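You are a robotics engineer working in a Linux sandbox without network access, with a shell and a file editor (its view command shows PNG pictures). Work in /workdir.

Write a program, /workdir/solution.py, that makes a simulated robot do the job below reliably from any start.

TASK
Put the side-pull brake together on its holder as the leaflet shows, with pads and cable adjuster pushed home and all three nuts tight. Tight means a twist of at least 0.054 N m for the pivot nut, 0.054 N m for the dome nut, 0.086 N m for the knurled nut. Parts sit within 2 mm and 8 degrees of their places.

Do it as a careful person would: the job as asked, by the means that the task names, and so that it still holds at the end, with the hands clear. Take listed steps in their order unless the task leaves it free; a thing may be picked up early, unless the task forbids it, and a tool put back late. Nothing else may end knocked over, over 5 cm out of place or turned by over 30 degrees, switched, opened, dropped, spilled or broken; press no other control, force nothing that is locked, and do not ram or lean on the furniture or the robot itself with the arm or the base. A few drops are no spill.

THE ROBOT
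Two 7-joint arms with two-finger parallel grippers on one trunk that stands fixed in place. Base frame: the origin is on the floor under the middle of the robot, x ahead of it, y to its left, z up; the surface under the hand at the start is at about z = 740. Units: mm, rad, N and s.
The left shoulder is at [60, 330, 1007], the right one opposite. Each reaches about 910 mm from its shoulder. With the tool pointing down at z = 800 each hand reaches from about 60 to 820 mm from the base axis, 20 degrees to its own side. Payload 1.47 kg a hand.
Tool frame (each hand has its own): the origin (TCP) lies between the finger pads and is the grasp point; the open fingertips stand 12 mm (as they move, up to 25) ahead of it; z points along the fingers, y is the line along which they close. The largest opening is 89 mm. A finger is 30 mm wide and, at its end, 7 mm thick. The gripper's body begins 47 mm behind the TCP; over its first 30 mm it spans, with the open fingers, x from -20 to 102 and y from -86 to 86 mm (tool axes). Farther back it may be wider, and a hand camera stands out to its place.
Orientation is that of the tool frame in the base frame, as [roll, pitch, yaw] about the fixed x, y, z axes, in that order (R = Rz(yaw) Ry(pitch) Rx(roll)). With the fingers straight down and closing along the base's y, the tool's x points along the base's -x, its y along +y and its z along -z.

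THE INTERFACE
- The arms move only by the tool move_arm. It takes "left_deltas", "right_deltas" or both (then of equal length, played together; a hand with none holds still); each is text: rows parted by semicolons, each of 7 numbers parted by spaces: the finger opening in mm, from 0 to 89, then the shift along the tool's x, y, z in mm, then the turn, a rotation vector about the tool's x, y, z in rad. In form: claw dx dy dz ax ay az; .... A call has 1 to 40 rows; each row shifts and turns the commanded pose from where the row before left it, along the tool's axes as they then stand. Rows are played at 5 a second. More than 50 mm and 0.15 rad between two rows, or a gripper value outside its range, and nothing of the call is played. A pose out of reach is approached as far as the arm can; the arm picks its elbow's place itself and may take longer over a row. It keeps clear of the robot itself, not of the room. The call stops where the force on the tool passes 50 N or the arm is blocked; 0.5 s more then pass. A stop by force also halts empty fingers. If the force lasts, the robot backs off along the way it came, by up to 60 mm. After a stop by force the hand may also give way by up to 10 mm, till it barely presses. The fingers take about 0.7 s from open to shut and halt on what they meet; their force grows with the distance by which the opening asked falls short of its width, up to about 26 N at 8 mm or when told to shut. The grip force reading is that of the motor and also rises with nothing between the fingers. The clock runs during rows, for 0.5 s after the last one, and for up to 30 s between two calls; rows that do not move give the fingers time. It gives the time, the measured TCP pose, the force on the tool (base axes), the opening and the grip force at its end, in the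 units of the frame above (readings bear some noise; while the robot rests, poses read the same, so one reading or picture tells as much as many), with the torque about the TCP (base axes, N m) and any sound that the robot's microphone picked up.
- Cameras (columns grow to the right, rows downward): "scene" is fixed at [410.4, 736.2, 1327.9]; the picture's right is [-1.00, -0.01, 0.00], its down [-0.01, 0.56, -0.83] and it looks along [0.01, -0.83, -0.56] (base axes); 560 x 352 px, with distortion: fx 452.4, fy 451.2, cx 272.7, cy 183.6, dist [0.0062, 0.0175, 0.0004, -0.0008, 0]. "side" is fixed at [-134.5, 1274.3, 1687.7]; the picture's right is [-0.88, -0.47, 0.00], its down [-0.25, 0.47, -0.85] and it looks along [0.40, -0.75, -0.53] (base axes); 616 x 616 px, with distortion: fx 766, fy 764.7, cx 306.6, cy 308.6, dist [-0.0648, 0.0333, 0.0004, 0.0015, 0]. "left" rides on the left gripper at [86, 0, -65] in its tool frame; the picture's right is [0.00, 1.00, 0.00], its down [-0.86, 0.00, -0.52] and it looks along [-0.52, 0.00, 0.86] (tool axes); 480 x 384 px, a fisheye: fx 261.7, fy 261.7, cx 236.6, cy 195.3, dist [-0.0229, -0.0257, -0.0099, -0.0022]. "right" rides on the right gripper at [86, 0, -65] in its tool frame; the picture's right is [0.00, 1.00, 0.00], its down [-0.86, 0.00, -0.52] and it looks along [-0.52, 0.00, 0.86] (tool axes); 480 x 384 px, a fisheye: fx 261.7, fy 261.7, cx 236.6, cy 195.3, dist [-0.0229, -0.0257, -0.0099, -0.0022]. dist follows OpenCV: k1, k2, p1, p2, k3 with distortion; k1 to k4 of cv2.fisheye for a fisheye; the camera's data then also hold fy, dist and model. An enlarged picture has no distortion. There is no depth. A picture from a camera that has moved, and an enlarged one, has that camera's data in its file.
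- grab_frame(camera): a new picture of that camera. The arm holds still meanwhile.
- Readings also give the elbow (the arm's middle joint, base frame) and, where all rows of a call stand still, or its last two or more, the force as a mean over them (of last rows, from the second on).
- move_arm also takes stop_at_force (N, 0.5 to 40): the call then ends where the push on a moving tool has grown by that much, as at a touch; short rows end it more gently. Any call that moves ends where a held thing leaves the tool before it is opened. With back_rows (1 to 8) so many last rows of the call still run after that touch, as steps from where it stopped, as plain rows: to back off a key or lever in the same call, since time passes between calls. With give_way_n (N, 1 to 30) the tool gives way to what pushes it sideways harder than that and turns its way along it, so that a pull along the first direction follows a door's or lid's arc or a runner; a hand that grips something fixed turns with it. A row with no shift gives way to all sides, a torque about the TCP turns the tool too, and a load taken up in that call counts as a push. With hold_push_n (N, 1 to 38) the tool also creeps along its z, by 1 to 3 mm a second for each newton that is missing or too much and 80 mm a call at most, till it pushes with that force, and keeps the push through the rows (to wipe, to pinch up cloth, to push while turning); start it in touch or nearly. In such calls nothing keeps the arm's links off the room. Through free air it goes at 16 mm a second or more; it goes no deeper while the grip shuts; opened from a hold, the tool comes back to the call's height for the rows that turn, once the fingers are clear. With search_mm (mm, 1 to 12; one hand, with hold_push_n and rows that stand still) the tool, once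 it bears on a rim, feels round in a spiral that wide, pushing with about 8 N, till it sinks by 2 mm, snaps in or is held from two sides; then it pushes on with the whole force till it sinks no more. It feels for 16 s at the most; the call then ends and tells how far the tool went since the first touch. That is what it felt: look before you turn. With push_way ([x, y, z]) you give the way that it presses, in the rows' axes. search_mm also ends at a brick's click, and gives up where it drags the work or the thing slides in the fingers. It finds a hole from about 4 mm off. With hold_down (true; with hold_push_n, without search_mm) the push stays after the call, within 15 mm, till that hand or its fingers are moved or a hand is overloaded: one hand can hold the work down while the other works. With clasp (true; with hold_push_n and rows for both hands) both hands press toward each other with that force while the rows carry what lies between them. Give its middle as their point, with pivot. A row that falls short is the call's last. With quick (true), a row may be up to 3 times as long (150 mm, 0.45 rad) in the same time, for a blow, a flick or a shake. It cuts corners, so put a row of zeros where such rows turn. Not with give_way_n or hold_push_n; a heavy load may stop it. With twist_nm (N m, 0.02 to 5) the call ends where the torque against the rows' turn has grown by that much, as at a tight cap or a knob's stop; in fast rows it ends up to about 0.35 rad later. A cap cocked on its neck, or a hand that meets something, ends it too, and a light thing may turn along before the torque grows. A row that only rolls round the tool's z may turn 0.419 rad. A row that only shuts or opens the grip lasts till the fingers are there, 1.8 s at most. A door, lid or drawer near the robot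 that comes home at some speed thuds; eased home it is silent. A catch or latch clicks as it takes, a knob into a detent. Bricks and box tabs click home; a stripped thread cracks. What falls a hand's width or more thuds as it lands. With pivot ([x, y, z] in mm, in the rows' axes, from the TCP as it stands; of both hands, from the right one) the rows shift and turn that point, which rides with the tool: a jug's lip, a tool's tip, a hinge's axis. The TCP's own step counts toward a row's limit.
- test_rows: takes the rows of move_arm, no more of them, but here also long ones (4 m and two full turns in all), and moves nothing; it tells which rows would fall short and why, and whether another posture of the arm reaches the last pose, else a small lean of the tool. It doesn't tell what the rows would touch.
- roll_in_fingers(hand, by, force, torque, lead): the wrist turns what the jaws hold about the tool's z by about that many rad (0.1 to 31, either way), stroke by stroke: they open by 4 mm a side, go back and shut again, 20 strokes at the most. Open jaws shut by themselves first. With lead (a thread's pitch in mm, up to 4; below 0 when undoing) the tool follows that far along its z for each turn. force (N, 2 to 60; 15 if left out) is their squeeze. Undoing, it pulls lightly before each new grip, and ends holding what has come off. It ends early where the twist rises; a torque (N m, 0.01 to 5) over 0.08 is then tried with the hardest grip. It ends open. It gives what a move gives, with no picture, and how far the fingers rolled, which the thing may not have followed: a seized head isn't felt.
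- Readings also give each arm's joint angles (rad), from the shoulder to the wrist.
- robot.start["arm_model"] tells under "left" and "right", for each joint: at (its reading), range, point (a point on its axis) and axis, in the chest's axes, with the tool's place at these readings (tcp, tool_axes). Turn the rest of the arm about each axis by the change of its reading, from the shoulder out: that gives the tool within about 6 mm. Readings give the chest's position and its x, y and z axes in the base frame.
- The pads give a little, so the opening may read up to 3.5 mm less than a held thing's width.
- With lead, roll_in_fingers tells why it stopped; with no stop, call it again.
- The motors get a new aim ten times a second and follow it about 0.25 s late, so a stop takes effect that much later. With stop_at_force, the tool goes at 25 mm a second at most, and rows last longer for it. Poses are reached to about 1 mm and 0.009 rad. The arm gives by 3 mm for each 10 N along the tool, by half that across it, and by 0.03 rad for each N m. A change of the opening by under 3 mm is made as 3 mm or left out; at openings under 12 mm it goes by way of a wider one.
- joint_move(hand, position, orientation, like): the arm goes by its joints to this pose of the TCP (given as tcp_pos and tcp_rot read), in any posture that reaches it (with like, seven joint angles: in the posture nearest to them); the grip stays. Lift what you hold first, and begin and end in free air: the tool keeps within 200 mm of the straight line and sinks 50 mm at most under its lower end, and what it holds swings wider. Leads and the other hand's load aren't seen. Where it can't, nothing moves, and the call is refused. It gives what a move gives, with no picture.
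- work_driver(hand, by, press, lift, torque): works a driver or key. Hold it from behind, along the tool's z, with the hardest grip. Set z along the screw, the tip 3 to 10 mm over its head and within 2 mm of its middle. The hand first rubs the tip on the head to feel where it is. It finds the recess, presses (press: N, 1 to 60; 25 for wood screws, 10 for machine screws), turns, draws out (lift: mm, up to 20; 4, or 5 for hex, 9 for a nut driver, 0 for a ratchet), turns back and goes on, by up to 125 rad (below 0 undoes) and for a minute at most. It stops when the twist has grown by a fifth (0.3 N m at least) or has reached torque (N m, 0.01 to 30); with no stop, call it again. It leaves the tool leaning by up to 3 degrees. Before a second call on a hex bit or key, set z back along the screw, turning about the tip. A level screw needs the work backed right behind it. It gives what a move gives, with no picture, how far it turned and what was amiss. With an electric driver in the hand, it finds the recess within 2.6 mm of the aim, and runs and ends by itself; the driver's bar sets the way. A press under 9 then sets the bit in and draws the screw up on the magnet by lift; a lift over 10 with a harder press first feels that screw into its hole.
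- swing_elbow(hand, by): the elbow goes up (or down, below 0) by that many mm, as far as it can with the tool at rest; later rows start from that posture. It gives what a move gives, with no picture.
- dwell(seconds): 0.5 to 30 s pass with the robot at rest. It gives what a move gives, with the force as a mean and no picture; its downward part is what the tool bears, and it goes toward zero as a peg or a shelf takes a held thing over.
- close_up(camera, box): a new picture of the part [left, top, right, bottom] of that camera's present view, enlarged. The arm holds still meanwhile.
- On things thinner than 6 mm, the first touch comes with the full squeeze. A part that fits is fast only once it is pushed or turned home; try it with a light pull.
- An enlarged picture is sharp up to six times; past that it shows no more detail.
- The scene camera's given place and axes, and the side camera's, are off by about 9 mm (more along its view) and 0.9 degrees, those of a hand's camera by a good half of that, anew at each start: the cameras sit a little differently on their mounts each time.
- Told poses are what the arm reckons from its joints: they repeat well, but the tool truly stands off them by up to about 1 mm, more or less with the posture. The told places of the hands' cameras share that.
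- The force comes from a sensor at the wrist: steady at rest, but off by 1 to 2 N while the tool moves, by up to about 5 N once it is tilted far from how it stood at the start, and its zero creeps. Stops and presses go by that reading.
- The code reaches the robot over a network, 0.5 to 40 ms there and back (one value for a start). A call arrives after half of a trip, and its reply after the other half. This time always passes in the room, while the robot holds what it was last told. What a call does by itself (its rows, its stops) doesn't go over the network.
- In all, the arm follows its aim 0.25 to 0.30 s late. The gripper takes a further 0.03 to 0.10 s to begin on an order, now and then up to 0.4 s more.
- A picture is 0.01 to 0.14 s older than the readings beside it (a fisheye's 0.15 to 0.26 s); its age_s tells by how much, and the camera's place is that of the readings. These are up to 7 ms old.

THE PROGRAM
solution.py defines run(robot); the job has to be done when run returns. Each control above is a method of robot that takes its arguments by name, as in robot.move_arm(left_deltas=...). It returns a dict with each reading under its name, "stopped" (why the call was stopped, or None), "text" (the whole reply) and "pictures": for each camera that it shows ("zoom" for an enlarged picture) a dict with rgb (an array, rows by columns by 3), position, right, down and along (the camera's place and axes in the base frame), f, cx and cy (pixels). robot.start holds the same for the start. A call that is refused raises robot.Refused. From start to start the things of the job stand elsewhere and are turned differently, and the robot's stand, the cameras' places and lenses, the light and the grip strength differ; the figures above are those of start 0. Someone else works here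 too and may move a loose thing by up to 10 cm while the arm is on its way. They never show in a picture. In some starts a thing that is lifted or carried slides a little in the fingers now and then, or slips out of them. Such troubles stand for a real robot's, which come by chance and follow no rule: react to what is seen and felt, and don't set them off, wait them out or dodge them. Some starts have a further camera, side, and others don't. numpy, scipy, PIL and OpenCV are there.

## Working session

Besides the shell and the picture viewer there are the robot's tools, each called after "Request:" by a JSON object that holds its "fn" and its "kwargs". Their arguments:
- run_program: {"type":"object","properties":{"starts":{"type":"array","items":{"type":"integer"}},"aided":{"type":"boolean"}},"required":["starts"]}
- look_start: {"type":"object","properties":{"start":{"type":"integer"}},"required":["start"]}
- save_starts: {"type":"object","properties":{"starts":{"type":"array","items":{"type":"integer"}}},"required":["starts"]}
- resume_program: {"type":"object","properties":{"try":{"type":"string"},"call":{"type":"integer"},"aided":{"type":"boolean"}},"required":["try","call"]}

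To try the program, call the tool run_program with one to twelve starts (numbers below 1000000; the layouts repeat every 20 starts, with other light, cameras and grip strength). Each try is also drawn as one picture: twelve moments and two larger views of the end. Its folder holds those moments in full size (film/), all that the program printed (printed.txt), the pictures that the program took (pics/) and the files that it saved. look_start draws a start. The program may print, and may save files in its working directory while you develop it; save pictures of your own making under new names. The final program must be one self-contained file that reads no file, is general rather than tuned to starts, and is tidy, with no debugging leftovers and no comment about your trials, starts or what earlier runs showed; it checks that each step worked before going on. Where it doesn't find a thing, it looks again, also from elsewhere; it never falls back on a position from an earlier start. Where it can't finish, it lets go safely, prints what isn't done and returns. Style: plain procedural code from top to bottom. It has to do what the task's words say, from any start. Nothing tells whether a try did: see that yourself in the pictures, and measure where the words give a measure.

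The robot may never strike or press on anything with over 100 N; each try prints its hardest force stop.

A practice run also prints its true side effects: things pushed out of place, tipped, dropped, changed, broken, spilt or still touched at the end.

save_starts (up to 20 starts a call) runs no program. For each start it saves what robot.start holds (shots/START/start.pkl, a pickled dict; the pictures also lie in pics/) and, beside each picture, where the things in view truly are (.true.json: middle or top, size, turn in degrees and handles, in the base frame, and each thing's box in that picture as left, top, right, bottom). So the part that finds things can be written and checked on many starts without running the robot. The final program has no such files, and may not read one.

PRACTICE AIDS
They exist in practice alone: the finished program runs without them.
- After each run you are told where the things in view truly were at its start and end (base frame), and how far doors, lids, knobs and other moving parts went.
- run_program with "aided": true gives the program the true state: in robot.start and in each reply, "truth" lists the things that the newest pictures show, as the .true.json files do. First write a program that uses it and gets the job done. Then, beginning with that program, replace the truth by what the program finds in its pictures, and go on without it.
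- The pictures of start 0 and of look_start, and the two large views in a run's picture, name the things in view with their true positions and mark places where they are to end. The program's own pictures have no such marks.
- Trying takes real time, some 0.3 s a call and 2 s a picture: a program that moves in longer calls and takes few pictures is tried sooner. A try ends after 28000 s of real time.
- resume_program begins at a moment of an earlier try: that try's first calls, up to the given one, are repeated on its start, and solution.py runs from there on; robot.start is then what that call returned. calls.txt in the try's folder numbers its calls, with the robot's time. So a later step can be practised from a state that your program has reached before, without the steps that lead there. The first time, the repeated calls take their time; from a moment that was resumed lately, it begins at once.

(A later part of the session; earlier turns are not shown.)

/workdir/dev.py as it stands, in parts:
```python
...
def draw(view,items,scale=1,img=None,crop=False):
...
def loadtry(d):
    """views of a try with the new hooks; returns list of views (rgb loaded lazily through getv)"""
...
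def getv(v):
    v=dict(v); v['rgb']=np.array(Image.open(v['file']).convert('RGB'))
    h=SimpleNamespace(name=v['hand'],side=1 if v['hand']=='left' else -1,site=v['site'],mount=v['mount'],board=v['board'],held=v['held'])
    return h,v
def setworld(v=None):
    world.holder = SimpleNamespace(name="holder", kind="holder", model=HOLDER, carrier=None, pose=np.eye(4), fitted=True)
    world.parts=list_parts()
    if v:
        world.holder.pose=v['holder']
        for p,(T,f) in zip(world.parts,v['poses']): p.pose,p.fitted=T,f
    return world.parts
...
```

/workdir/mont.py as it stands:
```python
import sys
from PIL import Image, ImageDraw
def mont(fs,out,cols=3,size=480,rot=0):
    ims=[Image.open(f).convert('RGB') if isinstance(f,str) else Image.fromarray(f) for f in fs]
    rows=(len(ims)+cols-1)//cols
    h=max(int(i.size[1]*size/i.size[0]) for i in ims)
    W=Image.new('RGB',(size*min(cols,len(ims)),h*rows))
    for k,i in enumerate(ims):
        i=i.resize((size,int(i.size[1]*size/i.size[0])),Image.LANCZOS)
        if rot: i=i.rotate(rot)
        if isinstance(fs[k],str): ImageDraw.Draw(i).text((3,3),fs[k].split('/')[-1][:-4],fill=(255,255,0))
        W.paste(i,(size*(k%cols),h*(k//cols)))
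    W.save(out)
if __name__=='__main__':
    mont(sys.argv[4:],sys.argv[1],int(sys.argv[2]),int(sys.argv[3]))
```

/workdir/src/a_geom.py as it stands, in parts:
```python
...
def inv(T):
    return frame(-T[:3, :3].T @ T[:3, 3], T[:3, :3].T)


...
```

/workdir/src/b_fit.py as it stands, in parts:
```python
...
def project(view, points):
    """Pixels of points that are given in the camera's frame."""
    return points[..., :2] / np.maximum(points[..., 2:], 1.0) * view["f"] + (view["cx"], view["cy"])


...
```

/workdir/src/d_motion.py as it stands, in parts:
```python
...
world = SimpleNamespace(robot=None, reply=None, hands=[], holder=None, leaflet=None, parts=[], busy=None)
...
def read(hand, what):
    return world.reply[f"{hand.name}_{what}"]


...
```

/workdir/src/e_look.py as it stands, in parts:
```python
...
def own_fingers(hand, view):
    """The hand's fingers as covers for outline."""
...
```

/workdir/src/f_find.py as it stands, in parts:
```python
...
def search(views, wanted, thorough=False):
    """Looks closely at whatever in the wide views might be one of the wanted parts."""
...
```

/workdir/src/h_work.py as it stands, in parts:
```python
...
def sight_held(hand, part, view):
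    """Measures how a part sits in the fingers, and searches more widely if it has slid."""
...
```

```bash
cd /workdir; for k in "red arm [0-9]" "silver arm [0-9]"; do echo "$k"; grep -h "seat $k" runs/035*/log.txt runs/027*/log.txt | awk '{printf "%s ",$5}'; echo; done; for k in "pivot spacer" "return spring" "first brass washer" "nylon washer" "second brass washer" "red arm's pad" "silver arm's pad" "cable washer" "cable adjuster"; do echo "$k"; grep -h "seat $k" runs/035*/log.txt | sed "s/.*seat $k //" | awk '{printf "%s ",$1}'; echo; done; echo holder; for d in runs/035*; do grep "^[0-9]* holder" $d/log.txt | sed 's/.*\] \(0\.[0-9]*\) at.*/\1/' | head -n 16 | tr '\n' ' '; echo; done
```

```text
red arm [0-9]
0.66 0.76 0.73 0.76 0.77 0.78 0.7 0.77 0.2 0.16 0.17 0.17 0.17 0.77 0.78 0.53 0.78 0.66 0.76 0.74 0.72 0.71 
silver arm [0-9]
0.67 0.69 0.65 0.38 0.69 0.72 0.67 0.72 0.67 0.72 0.66 0.71 0.58 0.68 0.69 
pivot spacer
0.66 0.67 0.68 0.66 0.69 0.67 0.7 0.66 0.68 0.65 0.67 0.65 
return spring
0.7 0.72 0.76 0.68 0.7 0.72 0.75 0.73 0.74 0.69 0.73 0.69 
first brass washer
0.63 0.67 0.67 0.65 0.64 0.67 0.64 0.67 0.66 0.65 0.63 0.64 
nylon washer
0.73 0.75 0.79 0.76 0.75 0.78 0.78 0.74 0.8 0.78 0.75 0.71 
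second brass washer
0.63 0.66 0.61 0.42 0.68 0.63 0.53 0.66 0.66 0.65 0.64 0.59 
red arm's pad
0.87 0.85 0.89 0.86 0.86 0.81 0.86 0.87 0.84 0.81 0.54 0.8 
silver arm's pad
0.82 0.5 0.9 0.05 0.31 0.12 0.31 0.11 0.32 0.63 0.46 0.34 0.36 0.83 0.89 0.86 0.86 0.82 0.81 0.79 0.83 
cable washer
0.76 0.77 0.73 0.77 0.77 0.75 0.78 0.85 0.76 0.66 0.83 0.78 0.78 0.69 
cable adjuster
0.73 0.69 0.68 0.68 0.68 0.68 0.68 0.69 0.73 0.72 0.73 0.73 0.73 0.73 0.73 0.73 0.72 0.73 0.73 0.55 0.65 0.68 0.67 0.65 0.68 0.67 0.67 0.67 0.67 0.67 0.72 0.72 0.71 0.72 0.71 0.71 0.72 0.71 0.71 0.7 0.71 0.73 0.69 0.7 0.72 0.72 0.71 0.7 0.76 0.64 0.76 0.53 0.75 0.7 0.57 0.71 0.73 0.72 0.72 0.71 0.72 0.7 0.71 0.71 0.7 0.71 0.71 0.65 0.66 0.64 0.67 0.66 0.64 0.62 0.63 0.63 0.64 0.68 0.5 0.56 0.49 0.68 
holder
0.62 0.63 0.6 0.7 0.54 0.75 0.54 0.57 0.57 0.54 0.77 0.68 0.59 0.53 0.69 0.69 
0.63 0.64 0.66 0.76 0.63 0.75 0.61 0.65 0.63 0.6 0.72 0.72 0.68 0.64 0.69 0.69 
0.62 0.67 0.63 0.79 0.63 0.74 0.61 0.61 0.64 0.57 0.84 0.73 0.65 0.57 0.63 0.63 
0.61 0.62 0.6 0.82 0.57 0.76 0.46 0.49 0.44 0.5 0.51 0.59 0.59 0.48 0.59 0.59 
0.66 0.67 0.6 0.78 0.59 0.76 0.57 0.58 0.56 0.58 0.76 0.7 0.65 0.61 0.69 0.69 
0.65 0.65 0.65 0.8 0.61 0.78 0.75 0.62 0.6 0.63 0.57 0.79 0.73 0.66 0.59 0.71 
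0.64 0.64 0.64 0.75 0.62 0.69 0.58 0.66 0.62 0.57 0.79 0.72 0.66 0.58 0.64 
0.64 0.65 0.61 0.81 0.64 0.77 0.59 0.63 0.6 0.64 0.81 0.73 0.65 0.7 0.71 0.64 
0.64 0.64 0.62 0.71 0.69 0.68 0.77 0.58 0.72 0.58 0.64 0.57 0.59 0.79 0.7 0.64 
0.62 0.65 0.61 0.81 0.57 0.75 0.56 0.59 0.62 0.55 0.74 0.7 0.65 0.64 0.68 0.68 
0.63 0.65 0.61 0.74 0.74 0.66 0.67 0.59 0.64 0.53 0.63 0.58 0.48 0.65 0.71 0.66 
0.6 0.63 0.59 0.81 0.56 0.77 0.52 0.57 0.56 0.59 0.71 0.67 0.58 0.55 0.66 0.66 
```

```bash
cd /workdir; cat > t27.py <<'EOF'
import re,glob,sys
for d in sorted(glob.glob(sys.argv[1])):
    L=open(d+'/log.txt').read().split('\n'); on=False; out=[]
    for l in L:
        m=re.search(r'PLAN fitting_plans (%s) (\w+) .*?(\[.*?\]) yaws (\S+) (\S+)'%sys.argv[2],l)
        if m: on=True; out=[d[-7:],m[1][:6],m[2][0],re.sub(r'\s+',' ',m[3]),m[5]]; continue
        if 'PLAN' in l and on: print(*out); on=False
        if not on: continue
        w=l.split()
        if len(w)<2: continue
        if w[1]=='held': out.append('H'+re.sub(r'\s+',' ',l[l.index('['):]))
        elif w[1]=='INJECT': out.append('INJ')
        elif w[1]=='above': out.append('ab'+re.sub(r'\s+',' ',l[l.index('['):]))
        elif w[1] in('advance','feel'): out.append(w[1][0]+w[2])
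        elif w[1]=='entry': out.append('E'+re.sub(r'\s+',' ',l[l.index('['):l.index(']')+1]))
        elif w[1]=='seat': out.append('S'+re.search(r' (\d\.\d+) \[',l)[1])
        elif w[1] in('TROUBLE','DONE'): print(*out,w[1]); on=False
EOF
python3 t27.py 'runs/035*' 'red arm|silver arm'
```

```text
start54 red ar r [-18.5 -26.7 23.8] 0.59 H[ 1.15 0.3 -0.23] [ 0.1 -1.2 -1.1] 0.64 48 INJ ab[-1.48 -1.08 -3.61] a7.57 f-15.93 E[-0.47 -2.27 22.92] a2.97 f-2.23 S0.66 DONE
start54 silver r [-13.8 23.2 23.8] -0.76 H[ 0.22 0.64 -0.55] [ 1. 0. -1.7] 0.65 57 INJ ab[ 0.34 -1.81 -3.37] a3.03 f-11.87 E[ 0.71 -1.85 18.84] S0.67 DONE
start62 red ar r [-18.5 -26.7 23.8] -2.55 H[-1.03 -0.69 -0.3 ] [ 0.4 1.2 -2. ] 0.76 51 INJ ab[ 1.83 0.79 -3.57] a7.64 f-19.76 E[ 0.46 1.08 26.77] S0.76 DONE
start62 silver r [-13.8 23.2 23.8] -3.9 H[-0.38 -0.73 -0.19] [-0.2 -0.4 -1.7] 0.69 57 INJ ab[-0.74 -0.79 -2.87] a5.87 f-11.63 E[-0.75 0.14 18.63] S0.69 DONE
start65 red ar r [ -7.6 -15.5 23.8] -2.01 H[ 0.72 -0.16 0.32] [ 1.3 -0.5 1.9] 0.72 48 ab[ 0.16 0.33 -3.63] a5.24 f-19.66 E[-0.38 -0.57 26.65] S0.73 DONE
start65 silver r [-18.5 26.7 23.8] -0.59 H[-0.23 0.98 0.17] [ 0.2 0.1 -0.8] 0.61 54 ab[-0.45 0.25 -3.61] a5.51 f-11.89 E[-0.59 0.29 18.89] S0.65 DONE
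start67 red ar r [-18.5 -26.7 23.8] -2.55 H[-1.7 -0.57 -0.7 ] [ 0.7 1.9 -2.4] 0.72 52 INJ ab[ 0.88 -0.42 -3.07] a8.04 f-4.96 E[ 1.35 0.77 11.94] a0.14 a0.44 S0.76 DONE
start67 silver r [-18.5 26.7 23.8] -0.59 H[-0.49 0.77 0.16] [-0.1 0.1 -0.4] 0.65 58 INJ ab[-0.94 1.76 -3.87] a6.56 f-7.74 E[ 0.13 -0.24 14.74] a3.36 f-0.74 S0.38 DONE
start70 red ar r [-18.5 -26.7 23.8] -2.55 H[-1.19 -0.69 -1.17] [-0.3 1.3 -1.3] 0.76 48 INJ ab[-1.3 0.17 -3.37] a6.39 f-19.81 E[ 1.43 0.8 26.78] S0.77 DONE
start70 silver r [-13.8 23.2 23.8] -0.76 H[ 0.17 0.95 -0.4 ] [ 0.6 -0.1 -0.5] 0.64 54 INJ ab[ 0.06 -1.71 -3.83] a3.52 f-11.59 E[ 0.15 0.03 18.59] S0.69 DONE
start71 red ar r [-18.5 -26.7 23.8] -2.55 H[-1.02 -0.71 -0.3 ] [ 0.5 1.4 -2.3] 0.75 55 INJ ab[ 0.48 1.99 -3.8 ] a0.9 E[0.89 1.43 6.09] a-0.3 a0.7 S0.78 DONE
start71 silver r [-13.8 23.2 23.8] -3.9 TROUBLE
start71 silver r [-13.8 23.2 23.8] -0.76 H[ 0.99 0.53 -0.37] [ 1.2 -0.1 -3.1] 0.66 65 INJ ab[ 0.17 1.3 -3.73] a6.16 f-11.44 E[ 0.19 0.05 18.45] S0.72 DONE
start72 red ar r [ 0. 0. 23.8] -1.8 H[-0.22 0.22 -0.39] [-0.2 0.1 -0.1] 0.74 51 INJ ab[-1.93 -1.28 -3.78] a6.79 f-18.41 E[-0.16 0.97 25.41] a0.59 S0.7 DONE
start72 silver r [-13.8 23.2 23.8] -3.9 H[ 0.18 -0.55 0.49] [-0.5 -0.2 -1.4] 0.66 57 INJ ab[ 1.83 1.11 -3.53] a7.63 f-10.07 E[-0.28 0.22 17.07] a0.93 S0.67 DONE
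start73 red ar r [-18.5 -26.7 23.8] -2.55 H[-0.31 -0.17 0.36] [-0.9 -0.4 1.5] 0.76 51 ab[ 0.16 -0.43 -3.78] a0.19 E[ 0.54 -0.05 6.82] a0.09 a0.39 S0.77 DONE
start73 silver r [-13.8 23.2 23.8] -0.76 H[ 0.19 0.77 -0.65] [ 0.5 -0.1 -1.8] 0.64 60 ab[-0.23 0.01 -3.69] a0.09 E[0.26 0.27 6.92] a-0.11 a-0.11 S0.72 DONE
start74 red ar r [-18.5 -26.7 23.8] 0.59 H[1.02 0.56 0.52] [ 0.2 -2.1 -2. ] 0.62 48 ab[ 0.59 -0.03 -3.69] a8.61 f0.91 E[ 0.55 -1.15 6.11] a1.11 a0.21 S0.2 S0.16 S0.17 TROUBLE
start74 red ar r [-18.5 -26.7 23.8] -2.55 H[-0.95 -0.76 -0.24] [-0.1 0.6 -1.3] 0.74 66 ab[-0.11 -0.96 -3.85] a6.15 f-20.35 E[ 1.04 1.15 27.34] S0.77 DONE
start74 silver r [-13.8 23.2 23.8] -0.76 H[-0.14 0.82 -0.17] [ 0.5 -0.5 -1.1] 0.63 75 ab[ 0.37 0. -3.45] a6.05 f-12.15 E[-0.37 -0.91 19.14] S0.67 DONE
start75 red ar r [-13.5 -23.3 23.8] -2.36 H[-0.78 -0.56 -0.03] [ 0.4 0.7 -1.8] 0.76 51 INJ ab[ 0.36 -1.64 -3.23] a7.41 f-13.79 E[ 0.24 0.68 20.8 ] a1.61 a4.21 f-1.29 S0.78 DONE
start75 silver r [-13.8 23.2 23.8] -0.76 H[ 0.63 0.67 -0.53] [ 0.8 0. -2. ] 0.66 57 INJ ab[ 0.58 -1.18 -3.63] a3.71 f-11.79 E[-0.47 -0.14 18.79] S0.72 DONE
start76 red ar r [-18.5 -26.7 23.8] 0.59 H[1.03 0.49 0.31] [ 0.1 -1.2 -2. ] 0.61 59 INJ ab[-1.13 1.27 -3.6 ] a8.47 f2.77 E[-0.05 1.32 4.23] H[ 0.02 -0.07 -0.52] [ 0.8 -2.7 -0.7] 0.46 60 ab[-0.25 -0.24 -3.99] a3.06 f-13.84 E[-1.96 -0.93 20.75] a1.86 a4.66 f0.06 S0.53 S0.78 TROUBLE
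start76 red ar r [ 0. 0. 23.8] -1.8 a1.69 S0.66 DONE
start76 silver r [-13.8 23.2 23.8] -0.77 H[ 0.26 0.8 -0. ] [ 0.6 -0.2 -1.3] 0.6 71 INJ ab[-0.8 -1.65 -3.56] a7.13 f-10.57 E[ 0.33 -0.25 17.56] S0.66 DONE
start77 red ar r [-18.5 -26.7 23.8] -2.55 H[-0.71 -0.73 -0.22] [ 0.3 0.8 -2. ] 0.75 51 ab[-0.1 0.11 -3.69] a-0.0 E[0.4 0.63 7. ] a-0.9 a1.0 S0.76 DONE
start77 silver r [-13.8 23.2 23.8] -0.76 H[ 0.15 0.93 -0.13] [ 0.7 -0.5 -0.6] 0.65 57 ab[ 0.45 0.06 -2.82] a-0.88 E[0.29 0.13 7.88] a-0.28 a0.12 S0.71 DONE
```

```bash
cd /workdir; cat src/b_fit.py; cat > t28.py <<'EOF'
exec(open('dev.py').read())
world.reply={'clock':0}
ims=[]
for d,n,kind in (('62',51,'red'),('70',48,'red'),('74',48,'red'),('54',48,'red'),('65',54,'silver'),('74',75,'silver')):
    V=loadtry('runs/035_start'+d); h,v=getv(V[n]); P=setworld(v); part=[p for p in P if p.kind==kind][0]
    sight_held(h,part,v)
    T=inv(h.mount)@h.held
    im=draw(v,[(part.model,T,own_fingers(h,v))],3)
    c=project(v,T[:3,3])*3
    ims.append(cv2.getRectSubPix(im,(800,800),(float(c[0]),float(c[1]))))
mont(ims,'pics/a.png',3,560)
EOF
python3 t28.py
```

```text
# ---------------------------------------------------------------- fitting shapes to pictures
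# A view is a dict: rgb, f, cx, cy and cam, the camera's frame (x right, y down, z along) in the base frame.

def project(view, points):
    """Pixels of points that are given in the camera's frame."""
    return points[..., :2] / np.maximum(points[..., 2:], 1.0) * view["f"] + (view["cx"], view["cy"])


def pixels(view, points):
    return project(view, apply(inv(view["cam"]), points))


def on_level(view, uv, z):
    """Where the rays through pixels uv meet the level plane at height z."""
    uv = np.asarray(uv, float)
    rays = np.concatenate([(uv - (view["cx"], view["cy"])) / view["f"], np.ones(uv.shape[:-1] + (1,))], -1)
    rays = rays @ view["cam"][:3, :3].T
    eye = view["cam"][:3, 3]
    return eye + rays * ((z - eye[2]) / np.minimum(rays[..., 2:], -1e-3))


def tones(view):
    """The picture in lightness and two colour channels, with the dark range stretched."""
    if "tones" not in view:
        c = cv2.GaussianBlur(np.log(view["rgb"].astype(np.float32) + 25), (0, 0), 0.9)
        mix = np.array([[0.33, 0.34, 0.33], [1.0, -1.0, 0.0], [0.4, 0.4, -0.8]], np.float32)
        view["tones"] = c @ mix.T
    return view["tones"]


def outline(view, model, T, covers=(), spacing=5.0):
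    """Points on the visible edges of a model whose frame in the camera's frame is T.

    Returns their places on the model, their pixels, the edges' normals in the picture (outward on the
    silhouette), which of them are on the silhouette, and (edge index, share of its length).
    """
    edges = model["edges"]
    eye = inv(T)[:3, 3]
    sight = unit(eye - edges[:, :2].mean(1))
    f1, f2 = (edges[:, 2] * sight).sum(1), (edges[:, 3] * sight).sum(1)
    sharp = (edges[:, 2] * edges[:, 3]).sum(1) < 0.6
    rim = f1 * f2 < 0
    index = np.flatnonzero(rim | (sharp & (np.maximum(f1, f2) > 0.15)))
    ends = project(view, apply(T, edges[index, :2]))
    length = np.linalg.norm(ends[:, 1] - ends[:, 0], axis=1)
    total = np.cumsum(np.minimum(length, 2000))
    marks = np.arange(spacing / 2, total[-1], spacing)
    k = np.searchsorted(total, marks)
    share = 1 - (total[k] - marks) / np.minimum(length[k], 2000)
    e = edges[index[k]]
    points = e[:, 0] + (e[:, 1] - e[:, 0]) * share[:, None]
    seen = apply(T, points)
    uv = project(view, seen)
    h, w = view["rgb"].shape[:2]
    keep = (uv[:, 0] > 4) & (uv[:, 0] < w - 5) & (uv[:, 1] > 4) & (uv[:, 1] < h - 5) & (seen[:, 2] > 20)
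    keep[keep] = ~hidden(points[keep], eye, model["blocks"])
    for cover, C in covers:
        keep[keep] = ~hidden(apply(inv(C), seen[keep]), inv(C)[:3, 3], cover["blocks"], cover.get("slack", 0.15))
    normal = unit(ends[k, 1] - ends[k, 0])[:, ::-1] * (1, -1)
    outward = project(view, apply(T, points + 0.1 * (e[:, 2] + e[:, 3]))) - uv
    normal *= np.where((normal * outward).sum(1) < 0, -1, 1)[:, None]
    return points[keep], uv[keep], normal[keep], rim[index[k]][keep], (index[k][keep], share[keep])


def profiles(image, uv, normal, reach):
    """The image along each normal, from -reach to +reach pixels."""
    steps = np.arange(-reach, reach + 1)
    total = 0
    for aside in (-1.5, 0, 1.5):
        at = (uv + aside * normal[:, ::-1] * (1, -1))[:, None] + normal[:, None] * steps[:, None]
        total = total + cv2.remap(image, at.astype(np.float32), None, cv2.INTER_LINEAR, borderMode=cv2.BORDER_REPLICATE)
    return total / 3


def find_edges(view, uv, normal, reach):
    """For each point, how far along its normal the best edge lies, and how clear it is (0 to 1)."""
    line = profiles(tones(view), uv, normal, reach + 2)
    slope = np.linalg.norm(line[:, 2:] - line[:, :-2], axis=2) / 2
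    mid = slope[:, 1:-1]
    peak = (mid >= slope[:, :-2]) & (mid > slope[:, 2:])
    steps = np.arange(-reach, reach + 1)
    clear = mid ** 2 / (mid ** 2 + 0.03 ** 2)
    k = (peak * clear * mid ** 0.3 * np.exp(-1.2 * (steps / reach) ** 2)).argmax(1)
    i = np.arange(len(k))
    a, b, c = slope[i, k], slope[i, k + 1], slope[i, k + 2]
    fine = np.clip((a - c) / np.minimum(2 * (a - 2 * b + c), -1e-9), -0.5, 0.5)
    return steps[k] + fine, (clear * peak)[i, k]


def find_borders(share, uv, normal, reach):
    """As find_edges, for where a map of shares falls from high inside to low outside."""
    line = profiles(share, uv, normal, reach + 4)
    fall = sum(line[:, 4 - k:line.shape[1] - 4 - k] - line[:, 4 + k:line.shape[1] - 4 + k] for k in (1, 2, 3, 4)) / 4
    steps = np.arange(-reach, reach + 1)
    k = (fall * np.exp(-0.5 * (steps / reach) ** 2)).argmax(1)
    return steps[k], np.clip(1.5 * fall[np.arange(len(k)), k], 0, 1)


def fit(sights, start, spread, reaches=(12, 8, 5, 3, 3), spacing=5.0, colour=None):
    """Adjusts parameters until the models' edges lie on the pictures' edges.

    sights(q) lists (view, model, the model's frame in the camera's frame, covers). spread is how far each
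    parameter may be from start. With colour, silhouettes are laid on the borders of that map of the views.
    Returns the parameters and the share of the edges that were found.
    """
    q, spread = np.array(start, float), np.array(spread, float)
    quality = 0.0
    for reach in reaches:
        found = []
        for view, model, T, covers in sights(q):
            points, uv, normal, rim = outline(view, model, T, covers, spacing)[:4]
            if len(uv) == 0:
                offset = clear = np.zeros(0)
            elif colour:
                offset, clear = find_borders(view[colour], uv, normal, reach)
                clear = clear * rim
            else:
                offset, clear = find_edges(view, uv, normal, reach)
            found.append((points, normal, (uv * normal).sum(1) + offset, clear))
        clear = np.concatenate([f[3] for f in found])
        if len(clear) < 12:
            return q, 0.0

        def misses(p):
            return np.concatenate([(project(s[0], apply(s[2], f[0])) * f[1]).sum(1) - f[2]
                                   for s, f in zip(sights(p), found)])

        miss = misses(q)
        J = np.stack([(misses(q + 1e-4 * spread * d) - miss) * 1e4 for d in np.eye(len(q))], 1)
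        step = np.zeros(len(q))
        for width in (0.6 * reach, 0.4 * reach, 0.25 * reach, 0.25 * reach):
            weight = 0.1 * clear / (1 + ((miss + J @ step) / width) ** 2) ** 2
            step = -np.linalg.solve((J.T * weight) @ J + np.eye(len(q)), (J.T * weight) @ miss + (q - start) / spread)
        q = q + step * spread
        quality = float(np.mean(clear * np.exp(-0.5 * ((miss + J @ step) / 1.2) ** 2)))
    return q, quality
held red arm [-1.03 -0.69 -0.3 ] [ 0.4  1.2 -2. ] 0.76 51
held red arm [-1.19 -0.69 -1.17] [-0.3  1.3 -1.3] 0.76 48
held red arm [1.02 0.56 0.52] [ 0.2 -2.1 -2. ] 0.62 48
held red arm [ 1.15  0.3  -0.23] [ 0.1 -1.2 -1.1] 0.64 48
held silver arm [-0.23  0.98  0.17] [ 0.2  0.1 -0.8] 0.61 54
held silver arm [-0.14  0.82 -0.17] [ 0.5 -0.5 -1.1] 0.63 75
```

View /workdir/pics/a.png

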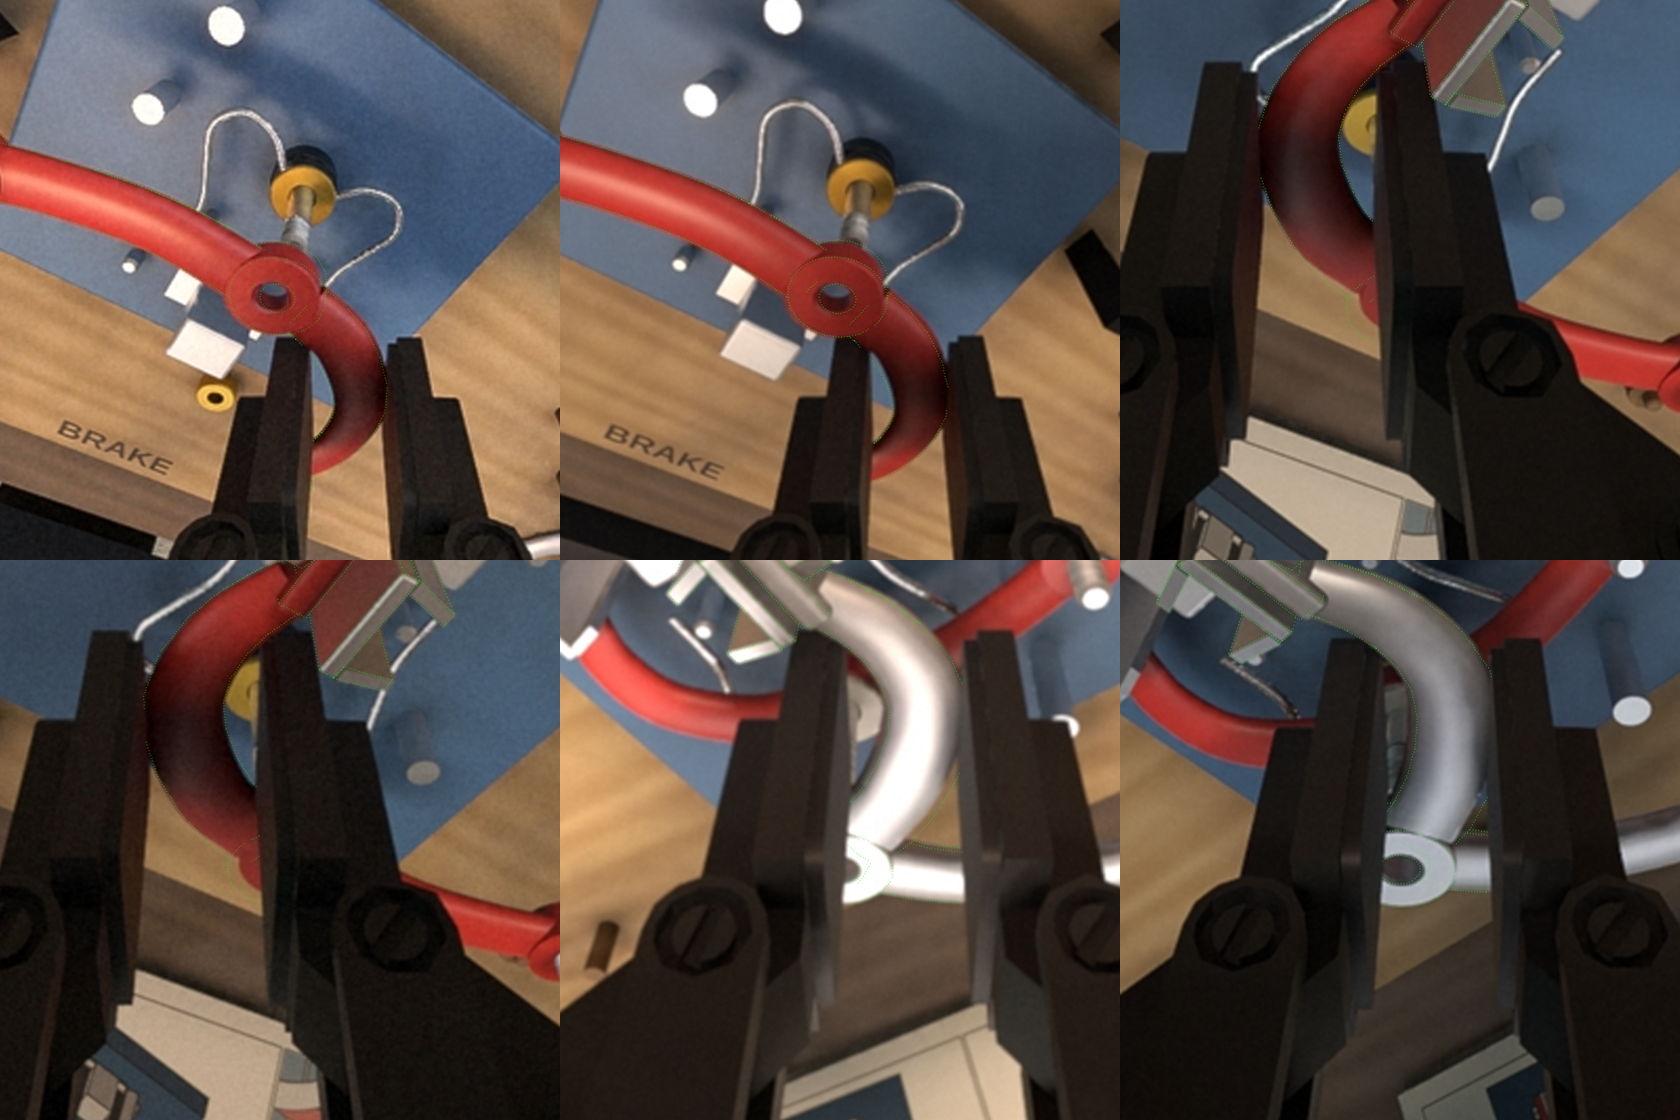

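```bash
cd /workdir; python3 t27.py 'runs/035*' "red arm's pad|silver arm's pad" | sed 's/\[ 0. 0. 58.6\]//' | cut -c1-230; python3 t27.py 'runs/035*' "cable adjuster" | cut -c1-250
```

```text
start54 red ar l  3.16 H[-0.03 0.12 0. ] [ 0.1 0.1 -0.1] 0.65 65 INJ ab[-0.57 2.07 -3.73] a6.83 f-25.27 E[ 0.43 -0.58 32.27] S0.87 DONE
start54 silver l  3.15 H[-0.03 -0.1 0. ] [ 0.1 -0.2 -0.1] 0.66 68 INJ ab[ 0.46 2.07 -3.07] a4.47 f-25.03 E[-1.45 0.84 32.02] S0.82 DONE
start62 red ar l  0.0 H[ 0.19 0.22 -0. ] [0. 0.7 0.5] 0.84 65 INJ ab[ 0.99 0.47 -3.64] a3.23 f-25.77 E[ 0.18 3.14 32.77] S0.85 DONE
start62 silver l  3.13 H[ 0.21 -0.04 0. ] [0. 0.5 0.2] 0.73 68 INJ ab[-0.37 -0.93 -3.09] a6.0 f-25.8 E[-2.68 1.51 32.83] S0.5 DONE
start65 red ar l  0.01 H[0.2 0.17 0. ] [0. 0.2 0.4] 0.8 62 ab[-0.56 -0.56 -2.58] a-0.12 E[-0.33 -0.06 7.12] a-0.02 a-0.22 S0.89 DONE
start65 silver r  -3.15 H[0.15 0.26 0. ] [-0.1 -0.2 0.5] 0.71 65 ab[-0.47 -0.09 -3.89] a4.89 f-25.91 E[ 0.12 0.07 32.91] S0.9 DONE
start67 red ar l  3.15 H[-0.09 0.08 0. ] [-0.1 0.3 0.2] 0.71 70 INJ ab[-0.68 1.92 -3.88] a5.88 f-12.82 E[ 0.56 -2.61 19.83] a8.98 a11.48 f-0.82 S0.86 DONE
start67 silver l  -0.03 H[-0.24 -0.08 0. ] [-0.1 0.3 -0. ] 0.79 73 INJ ab[ 0.64 0.77 -3.59] a0.39 E[0.28 0.69 6.61] a0.59 a3.69 f-1.31 S0.05 S0.31 S0.12 TROUBLE
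start67 silver l  3.12 H[ 0.21 -0.32 0. ] [ 0. 0. -0.1] 0.69 88 ab[-0.15 0.12 -3.95] a0.55 E[0.06 0.11 6.45] a0.15 a0.25 S0.32 S0.63 TROUBLE
start67 silver l  3.1 TROUBLE
start67 silver r  -3.19 TROUBLE
start67 silver r  -0.04 TROUBLE
start70 red ar l  3.15 H[-0.2 0.12 0. ] [ 0.1 0.3 -0.2] 0.71 62 INJ ab[-0.11 1.3 -3. ] a6.4 f-25.6 E[-0.67 -0.07 32.61] S0.86 DONE
start70 silver r  -3.16 H[-0.22 -0.37 -0. ] [ 0.1 -0.1 0.2] 0.75 65 INJ ab[-1.23 0.07 -3.33] a-0.07 E[-1.33 0.56 7.07] a-0.27 a-0.07 S0.83 DONE
start71 red ar l  0.02 H[-0.58 -0.06 -0. ] [-0. 0.4 0.4] 0.81 76 INJ ab[-0.98 -0.57 -3.12] a5.72 f-26.48 E[ 0.01 0.87 33.48] S0.81 DONE
start71 silver l  3.13 H[-0.44 -0.11 0. ] [-0. 0.1 0.3] 0.78 79 INJ ab[ 1.79 0.26 -3.61] a4.8 f-25.8 E[ 0.89 0.39 32.8 ] S0.89 DONE
start72 red ar l  3.14 H[0.16 0. 0. ] [-0. 0.1 -0.2] 0.79 65 INJ ab[-1.25 -0.09 -3.92] a6.62 f-25.38 E[-0.77 -2.17 32.38] S0.86 DONE
start72 silver l  3.12 H[-0.04 0.21 0. ] [-0. 0. 0.1] 0.74 68 INJ ab[ 1.73 0.93 -3.87] a6.67 f-25.43 E[-0.9 1.59 32.43] S0.86 DONE
start73 red ar l  3.16 H[0.04 0.29 0. ] [-0. 0.2 0.1] 0.71 68 ab[-0.16 0.04 -2.85] a-0.24 E[-0.12 0.14 7.24] a0.16 a0.36 S0.87 DONE
start73 silver l  -0.01 H[0.81 0.22 0. ] [ 0.1 -0.4 -0.8] 0.69 71 ab[-0.63 0.41 -3.1 ] a5.6 f-23.9 E[ 1.26 1.32 30.91] a1.1 S0.86 DONE
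start74 red ar l  3.15 H[0.16 0.42 0. ] [-0.1 0.3 0. ] 0.71 83 ab[ 0.35 -0.02 -3.11] a0.31 E[-0.09 -0.02 6.69] a0.11 a-0.09 S0.84 DONE
start74 silver l  3.15 H[0.35 0.44 0. ] [0.1 0.5 1.1] 0.74 86 ab[ 0.5 -0.03 -3.13] a0.43 E[ 0.2 -0.15 6.57] a20.23 a0.23 S0.82 DONE
start75 red ar l  -0.01 H[-0.86 0.01 -0. ] [ 0.1 -0.2 -0.5] 0.65 65 INJ ab[-1.62 0.58 -3.74] a0.13 E[-1.04 0.86 6.87] a-0.47 a0.03 S0.81 DONE
start75 silver l  3.13 H[ 1.11 -0.01 0. ] [-0.1 -0.6 0.4] 0.57 68 INJ ab[ 0.61 -1.45 -4.03] a8.44 f-23.56 E[ 2.09 1.11 30.58] a1.44 S0.81 DONE
start76 red ar l  3.08 H[-0.13 0.03 0. ] [0. 0.5 0. ] 0.68 79 INJ ab[-1.93 1.01 -3.45] a8.36 f-1.14 E[ 2.73 -1.52 8.12] a20.76 a23.76 f22.96 S0.54 DONE
start76 silver r  -3.14 H[-0.29 -0.04 0. ] [ 0.1 -0. -0.1] 0.67 82 INJ ab[ 0.83 1.21 -2.85] a6.86 f-1.65 E[-3.82 3.41 8.65] a20.25 a23.25 f10.75 S0.79 DONE
start77 red ar l  3.16 H[-0.26 -0.26 0. ] [ 0. 0. -0.1] 0.61 65 ab[-0.26 0.21 -3.29] a0.49 E[-0.45 0.21 6.51] a0.19 a-0.01 S0.8 DONE
start77 silver l  -0.01 H[0.13 0.58 0. ] [-0.1 0.1 0.3] 0.7 68 ab[ 0.58 -0.44 -3.43] a-0.07 E[ 0. -0.62 7.07] a0.23 a0.03 S0.83 DONE
start54 cable  l [17.2 0. 22.1] 3.14 H[0. 0.05 0. ] [-0. -1.3 -0. ] 0.73 71 INJ ab[ 3.98 -0.15 1.65] a2.82 f-13.1 E[-20.07 1.03 -1.49] S0.73 DONE
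start62 cable  l [17.2 0. 22.1] 3.12 H[-0.93 -0.01 -0. ] [ 0. -1.2 -0. ] 0.71 71 INJ ab[ 3.56 -1.11 0.73] a0.08 E[-6.93 -0.66 0.4 ] a-0.32 a0.77 S0.73 DONE
start65 cable  l [17.2 0. 22.1] 3.14 H[-0.54 0.38 -0. ] [-0. -1.4 -0.1] 0.76 68 ab[ 3.65 -0.12 0.2 ] a0.55 E[-6.46 -0.56 0.15] a0.05 a0.15 S0.55 DONE
start70 cable  l [17.2 0. 22.1] 3.13 H[-0.2 0.06 -0. ] [ 0. -0.8 0.3] 0.72 68 INJ ab[ 4.06 0.08 -0.48] a0.35 E[-6.64 0.9 -0.53] a0.26 a0.26 S0.72 DONE
start71 cable  l [17.2 0. 22.1] 3.13 H[ 0.42 -0. 0. ] [-0. -1.7 -0.1] 0.72 82 INJ ab[ 2.81 1.62 -0.89] a5.28 f-13.27 E[-20.19 -1.79 -3.27] S0.73 DONE
start72 cable  l [17.2 0. 22.1] 3.13 H[0.32 0.04 0. ] [-0. -1.3 0.1] 0.71 71 INJ ab[ 3.56 -1.41 0.14] a-0.04 E[-7.05 -1.36 0.4 ] a0.16 a0.06 S0.76 DONE
start73 cable  l [17.2 0. 22.1] 3.14 H[1.19 0.1 0. ] [ 0. -0.8 -0.1] 0.69 74 ab[3.42 0.63 0.23] a-0.18 E[-7.18 0.57 0.07] a-0.48 a0.12 S0.76 DONE
start74 cable  l [17.2 0. 22.1] 3.15 H[-0.71 -0.01 -0. ] [-0. -1.2 0.4] 0.69 89 ab[3.24 0.02 1.19] a0.16 E[-6.86 0.66 0.69] a0.06 a0.26 S0.7 DONE
start75 cable  l [17.2 0. 22.1] 3.13 H[0.24 0.02 0. ] [-0. -1.2 -0.2] 0.69 71 INJ ab[ 3.72 1.51 -0.77] a4.6 f-13.11 E[-20.05 -1.4 -3.08] S0.71 DONE
start76 cable  l [17.2 0. 22.1] 3.12 H[-0.03 0.04 -0. ] [ 0. -0.9 0.1] 0.67 85 INJ ab[ 3.09 -0.18 -1.47] a0.76 E[-6.22 -0.98 -1.53] a-0.14 a-0.24 S0.71 DONE
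start76 cable  r [17.2 0. 22.1] -3.16 a-0.44 S0.68 DONE
start77 cable  l [17.2 0. 22.1] 3.14 H[-0.03 0.01 0. ] [-0. -0.5 -0.2] 0.62 71 ab[3.44 0.04 0.5 ] a0.34 E[-6.65 0.67 0. ] a0.24 a0.24 S0.5 DONE
start77 cable  l [17.2 0. 22.1] 3.13 a-0.11 S0.49 DONE
```

```bash
cd /workdir; python3 t27.py 'runs/035*' "dome nut|pivot nut|knurled nut" | sed 's/H\[[^]]*\] \[[^]]*\]/H/g' | cut -c1-200; python3 t27.py 'runs/035*' "pivot spacer|return spring|first brass washer|nylon washer|second brass washer|cable washer" | sed 's/H\[[^]]*\] \[[^]]*\]/H/g' | grep " f-\| f[0-9]\|TROUBLE" | cut -c1-200
```

```text
start54 dome n l [ 0. 0. 25.4] 3.14 H 0.55 63 INJ ab[ 0.66 1.79 -4.29] a0.7 f0.6 E[0.14 0.29 0.6 ]
start54 knurle r [ 0. 0. 26.8] -1.56 H 0.83 78 INJ ab[-1.81 1.13 -3.27] a3.67 f0.87 E[ 0.53 -0.32 3.03] S0.69 S0.68 S0.68 S0.68 S0.68 TROUBLE
start62 pivot  l [ 0. 0. 25.4] 3.14 H 0.84 63 INJ ab[-0.7 -0.05 -3.21] a0.71 E[-0.66 -0.05 3.59]
start62 knurle l [ 0. 0. 26.8] 2.89 H 0.85 78 INJ ab[-0.82 1.42 -3.93] a0.63 E[-0.55 0.62 3.27] S0.72 S0.73 S0.73 S0.73 S0.73 TROUBLE
start65 dome n l [ 0. 0. 25.4] 3.15 H 0.59 60 ab[ 0.68 -0.02 -3.95] a0.85 f0.85 E[-0.23 -0.12 0.35]
start65 knurle r [ 0. 0. 26.8] -1.82 H 0.82 75 ab[ 0.18 -0.14 -3.46] a1.06 E[ 0.29 -0.06 2.84] S0.65 S0.68 S0.67 S0.65 S0.68 TROUBLE
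start67 dome n l [ 0. 0. 25.4] 3.14 H 0.56 65 INJ ab[ 1.09 -0.77 -3.28] a0.28 f0.08 E[ 0.78 -0.17 1.12]
start70 dome n l [ 0. 0. 25.4] 3.14 H 0.62 60 INJ ab[-1.2 0.66 -4.02] a-0.08 f-0.28 E[-1.5 0.06 1.48]
start70 knurle l [ 0. 0. 26.8] 2.9 H 0.86 75 INJ ab[ 1.55 0.27 -3.46] a2.16 f-0.04 E[-1.99 -0.39 3.95] S0.72 S0.71 S0.72 S0.71 S0.71 TROUBLE
start71 dome n l [ 0. 0. 25.4] 3.14 H 0.51 71 INJ ab[-1.38 -0.36 -3.97] a0.18 f0.08 E[-4.36 -1.27 1.14]
start71 knurle r [ 0. 0. 26.8] -1.55 TROUBLE
start71 knurle r [ 0. 0. 26.8] -1.55 H 0.83 92 INJ ab[-0.86 -1.25 -4.12] a1.21 E[-0.01 -1.04 2.69] S0.69 S0.7 S0.72 S0.72 S0.71 TROUBLE
start72 pivot  l [ 0. 0. 25.4] 3.14 H 0.76 63 INJ ab[ 0.44 -1.3 -3.73] a2.83 f-0.67 E[-1.6 -0.49 4.94]
start73 dome n l [ 0. 0. 25.4] 3.14 H 0.58 66 ab[-0.02 0. -2.68] a0.78 f0.58 E[ 0.37 -0.1 0.62]
start74 dome n l [ 0. 0. 25.4] 3.14 H 0.5 81 ab[ 0.47 0.05 -3.01] a2.64 f1.34 E[-0.49 -0.35 -0.24]
start75 dome n l [ 0. 0. 25.4] 3.14 H 0.63 63 INJ ab[ 0.4 -1.17 -2.96] a0.36 f0.16 E[-0.12 -0.57 1.04]
start75 knurle l [ 0. 0. 26.8] 2.9 H 0.87 78 INJ ab[-1.46 -0.67 -3.6 ] a1.1 E[-1.02 -0.25 2.8 ] S0.73 S0.72 S0.72 S0.71 S0.72 TROUBLE
start76 pivot  l [ 0. 0. 25.4] 3.14 H 0.69 77 INJ ab[-0.17 1.91 -3.21] a4.31 f0.61 E[ 0.27 -0.39 3.68]
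start76 knurle r [ 0. 0. 26.8] -1.57 H 0.8 92 INJ ab[-1.87 -0.41 -3.69] a0.7 E[-1.26 -0.21 3.21] S0.65 S0.66 S0.64 S0.67 S0.66 TROUBLE
start77 dome n l [ 0. 0. 25.4] 3.14 H 0.62 63 ab[-0.34 -0.08 -3.18] a0.98 f0.88 E[-0.84 -0.48 0.32]
start77 knurle l [ 0. 0. 26.8] 2.9 H 0.84 78 ab[-0.03 0.01 -3.57] a0.77 E[0.62 0.15 3.13] S0.56
start54 return l [ 1.4 0. 24.6] 1.57 H 0.58 42 ab[ 0.55 -0.1 -3.78] a0.09 E[ 0.12 -0.29 6.92] a20.89 a23.79 f0.99 S0.7 DONE
start54 first  l [ 0. 0. 22.3] 1.57 H 0.75 45 ab[-0.13 0.23 -3.81] a5.61 f-19.69 E[-0.29 -0.28 26.7 ] a1.08 S0.63 DONE
start54 nylon  l [ 0. 0. 22.3] 1.57 H 0.63 51 INJ ab[-1.91 0.31 -3.14] a6.91 f-10.59 E[ 1.07 -0.51 17.56] S0.73 DONE
start54 cable  l [ 0. 0. 22.3] 2.9 H 0.72 75 ab[ 0.32 -0.55 -3.44] a4.85 f-2.25 E[-2.1 0.63 9.21] S0.76 DONE
start62 pivot  l [ 0. 0. 26.1] 1.57 H 0.77 39 ab[ 0.69 0.19 -3.21] a5.91 f-34.79 E[ 0.09 0.23 41.79] S0.67 DONE
start62 return l [ 1.4 0. 24.6] 1.57 H 0.67 42 ab[ 0. -0.3 -3.19] a5.49 f-26.51 E[-0.54 0.45 33.52] S0.72 DONE
start62 first  l [ 0. 0. 22.3] 1.57 H 0.8 45 ab[ 0.21 -0.21 -3.12] a5.61 f-20.09 E[-0.25 0.32 27.09] S0.67 DONE
start62 nylon  l [ 0. 0. 22.3] 1.57 H 0.7 54 INJ ab[ 0.83 1.29 -3.8 ] a6.37 f-5.33 E[-1.42 0.11 12.38] a0.93 S0.75 DONE
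start62 second l [ 0. 0. 22.3] 1.57 H 0.38 60 ab[-0.22 0.11 -4.03] a4.32 f-2.68 E[-3.74 -0.35 9.57] S0.66 DONE
start62 cable  l [ 0. 0. 22.3] 2.89 H 0.79 75 ab[-0.05 -0.19 -3.2 ] a4.89 f-2.51 E[-0.34 -0.91 9.5 ] S0.77 DONE
start65 pivot  l [ 6. -0. 26.1] 1.58 H 0.74 39 ab[-0.04 0.54 -3.41] a3.2 f-35.9 E[-2.1 -0.38 42.84] S0.68 DONE
start65 first  l [ 0. 0. 22.3] 1.57 H 0.76 45 ab[-0.19 -0.53 -3.24] a5.54 f-21.16 E[ 0.18 0.09 28.16] S0.67 DONE
start65 nylon  l [ 0. 0. 22.3] 1.58 H 0.45 51 ab[-0.4 0.61 -3.6 ] a-0.18 E[ 0.09 -0.18 7.18] a3.28 a6.18 f-0.42 S0.79 DONE
start65 second l [ 0. 0. 22.3] 1.58 H 0.77 57 ab[-0.06 -0.38 -2.89] a5.79 f-2.51 E[-1.39 0.72 9.52] S0.61 DONE
start65 cable  l [-6. 0. 22.3] 1.6 H 0.82 72 ab[ 0.68 -0.04 -3.88] a5.1 f-3.3 E[-1.26 0.11 10.27] a0.8 S0.73 DONE
start67 first  l [ 0. 0. 22.3] 1.57 H 0.71 49 ab[-0.04 0.42 -3.93] a6.03 f-19.97 E[ 0.68 0.15 26.96] a0.6 S0.65 DONE
start67 second l [ 0. 0. 22.3] 1.57 H 0.72 61 ab[ 0.73 0.25 -7.2 ] a14.6 f6.4 E[ 1.02 -0.85 0.59] H 0.66 62 ab[-0.44 0.99 -3.48] a5.19 f-0.31 E[-1.63 0.87 7.33] a2.04 S0.42 DONE
start70 nylon  l [ 0. 0. 22.3] 1.57 H 0.5 51 INJ ab[-0.69 -2.16 -3.8 ] a7.43 f-11.07 E[ 0.83 -0.19 18.06] S0.75 DONE
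start70 second l [ 0. 0. 22.3] 1.57 H 0.74 57 ab[-0.18 -0.65 -3.51] a6.32 f-3.28 E[ 0.15 0.14 10.28] S0.68 DONE
start71 pivot  l [ 0. 0. 26.1] 1.57 H 0.71 43 ab[-0.6 0.79 -4.22] a2.52 f-35.78 E[-0.91 0.39 42.78] S0.67 DONE
start71 first  l [ 0. 0. 22.3] 1.57 H 0.79 49 ab[ 0.8 0.06 -3.38] a5.88 f-20.22 E[-0.32 -0.53 27.22] S0.67 DONE
start71 nylon  l [ 0. 0. 22.3] 1.57 H 0.73 58 INJ ab[-1.61 -0.62 -3.65] a5.8 f-10.9 E[-0.81 -0.24 17.93] S0.78 DONE
start71 cable  l [ 0. 0. 22.3] 2.9 H 0.76 86 ab[ 0.15 0.23 -3.7 ] a5.0 f-2.5 E[-0.37 -1.15 9.49] S0.77 DONE
start72 pivot  r [ 0. 0. 26.1] -1.57 H 0.91 42 ab[-0.1 0.05 -4.12] a5.42 f-35.18 E[ 0.21 -0.64 42.18] S0.7 DONE
start72 return l [ 1.4 0. 24.6] 1.57 H 0.63 45 ab[-0.23 -0.1 -3.78] a5.57 f-26.83 E[ 0.14 0.06 33.83] S0.75 DONE
start72 first  l [ 0. 0. 22.3] 1.57 H 0.78 48 ab[ 0.31 0.2 -3.64] a5.74 f-19.46 E[-0.29 0.24 26.46] a1.1 S0.64 DONE
start72 nylon  l [ 0. 0. 22.3] 1.57 H 0.69 54 INJ ab[-1.5 -1.47 -4.04] a6.17 f-11.13 E[-0.75 0.12 18.15] S0.78 DONE
start72 cable  l [ 0. 0. 22.3] 2.9 H 0.79 75 ab[ 0.39 -0.37 -3.75] a5.46 f-2.54 E[ 0.51 -0.37 9.55] S0.75 DONE
start73 first  l [ 0. 0. 22.3] 1.57 H 0.36 45 ab[-0.57 0.08 -3.32] a4.13 f-20.27 E[-2.67 -0.72 27.32] S0.67 DONE
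start73 nylon  l [ 0. 0. 22.3] 1.57 H 0.65 54 ab[-0.1 0.03 -2.78] a5.58 f-10.52 E[-0.12 -0.08 17.53] S0.74 DONE
start73 second l [ 0. 0. 22.3] 1.57 H 0.79 63 ab[-0.35 -0.03 -2.93] a5.53 f-2.47 E[-0.93 0.57 9.48] S0.66 DONE
start73 cable  l [ 0. 0. 22.3] 2.9 H 0.79 78 ab[-0.31 -0.11 -3.72] a4.91 f-2.69 E[-0.08 -0.24 9.69] S0.78 S0.85 TROUBLE
start74 first  l [ 0. 0. 22.3] 1.57 H 0.77 45 ab[-0.02 0.01 -3.77] a5.97 f-20.43 E[-0.43 0.01 27.45] S0.66 DONE
start74 nylon  l [ 0. 0. 22.3] 1.57 H 0.68 69 ab[-0.65 -0.56 -2.81] a5.53 f-10.67 E[ 0.25 -0.18 17.67] S0.8 DONE
start74 second l [ 0. 0. 22.3] 1.57 H 0.81 78 ab[-0.37 -0.43 -2.91] a5.82 f-2.48 E[-0.49 -0.63 9.49] S0.66 DONE
start74 cable  l [ 0. 0. 22.3] 2.9 H 0.78 93 ab[ 0.08 0.19 -3.19] a4.79 f-3.31 E[-0.73 -0.17 10.3 ] S0.66 S0.83 DONE
start75 nylon  l [ 0. 0. 22.3] 1.57 H 0.65 54 INJ ab[ 0.75 0.45 -3.96] a6.34 f-11.16 E[-0.21 0.14 18.17] S0.78 DONE
start75 second l [ 0. 0. 22.3] 1.57 H 0.72 60 ab[ 0.17 0.47 -3.45] a5.45 f-3.25 E[-0.13 0.15 10.25] S0.65 DONE
start75 cable  l [ 0. 0. 22.3] 2.9 H 0.7 75 ab[ 0.11 -0.44 -4.03] a4.93 f-1.87 E[-1.23 0.97 8.84] S0.78 DONE
start76 pivot  r [ 0. 0. 26.1] -1.57 H 0.82 47 ab[ 0.46 0.19 -3.67] a5.97 f-35.13 E[ 0.65 -0.31 42.13] S0.67 DONE
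start76 return r [ 1.4 0. 24.6] -1.57 H 0.69 50 ab[-0.25 0.14 -3.66] a5.97 f-27.03 E[-0.01 -0.33 34.04] S0.73 DONE
start76 first  r [ 0. 0. 22.3] -1.57 H 0.76 53 ab[-0.38 0.09 -3.67] a5.18 f-19.42 E[-0.68 0.01 26.43] a1.05 S0.63 DONE
start76 nylon  l [ 0. 0. 22.3] 1.57 H 0.48 68 INJ ab[-1.11 -1.18 -3.38] a6.65 f-10.25 E[ 0.66 0.01 17.24] S0.75 DONE
start76 second l [ 0. 0. 22.3] 1.57 H 0.77 74 ab[ 0.07 0.55 -3.72] a5.52 f-3.48 E[-0.4 0.63 10.49] S0.64 DONE
start76 cable  l [ 0. 0. 22.3] 2.89 H 0.76 89 ab[ 0.37 -0.08 -3.09] a5.19 f-3.0 E[-1.18 -0.45 9.99] S0.78 DONE
start77 return l [ 1.4 0. 24.6] 1.57 H 0.57 45 ab[ 0.04 -0.23 -3.12] a5.52 f-26.68 E[ 0.7 -0.22 33.68] S0.69 DONE
```

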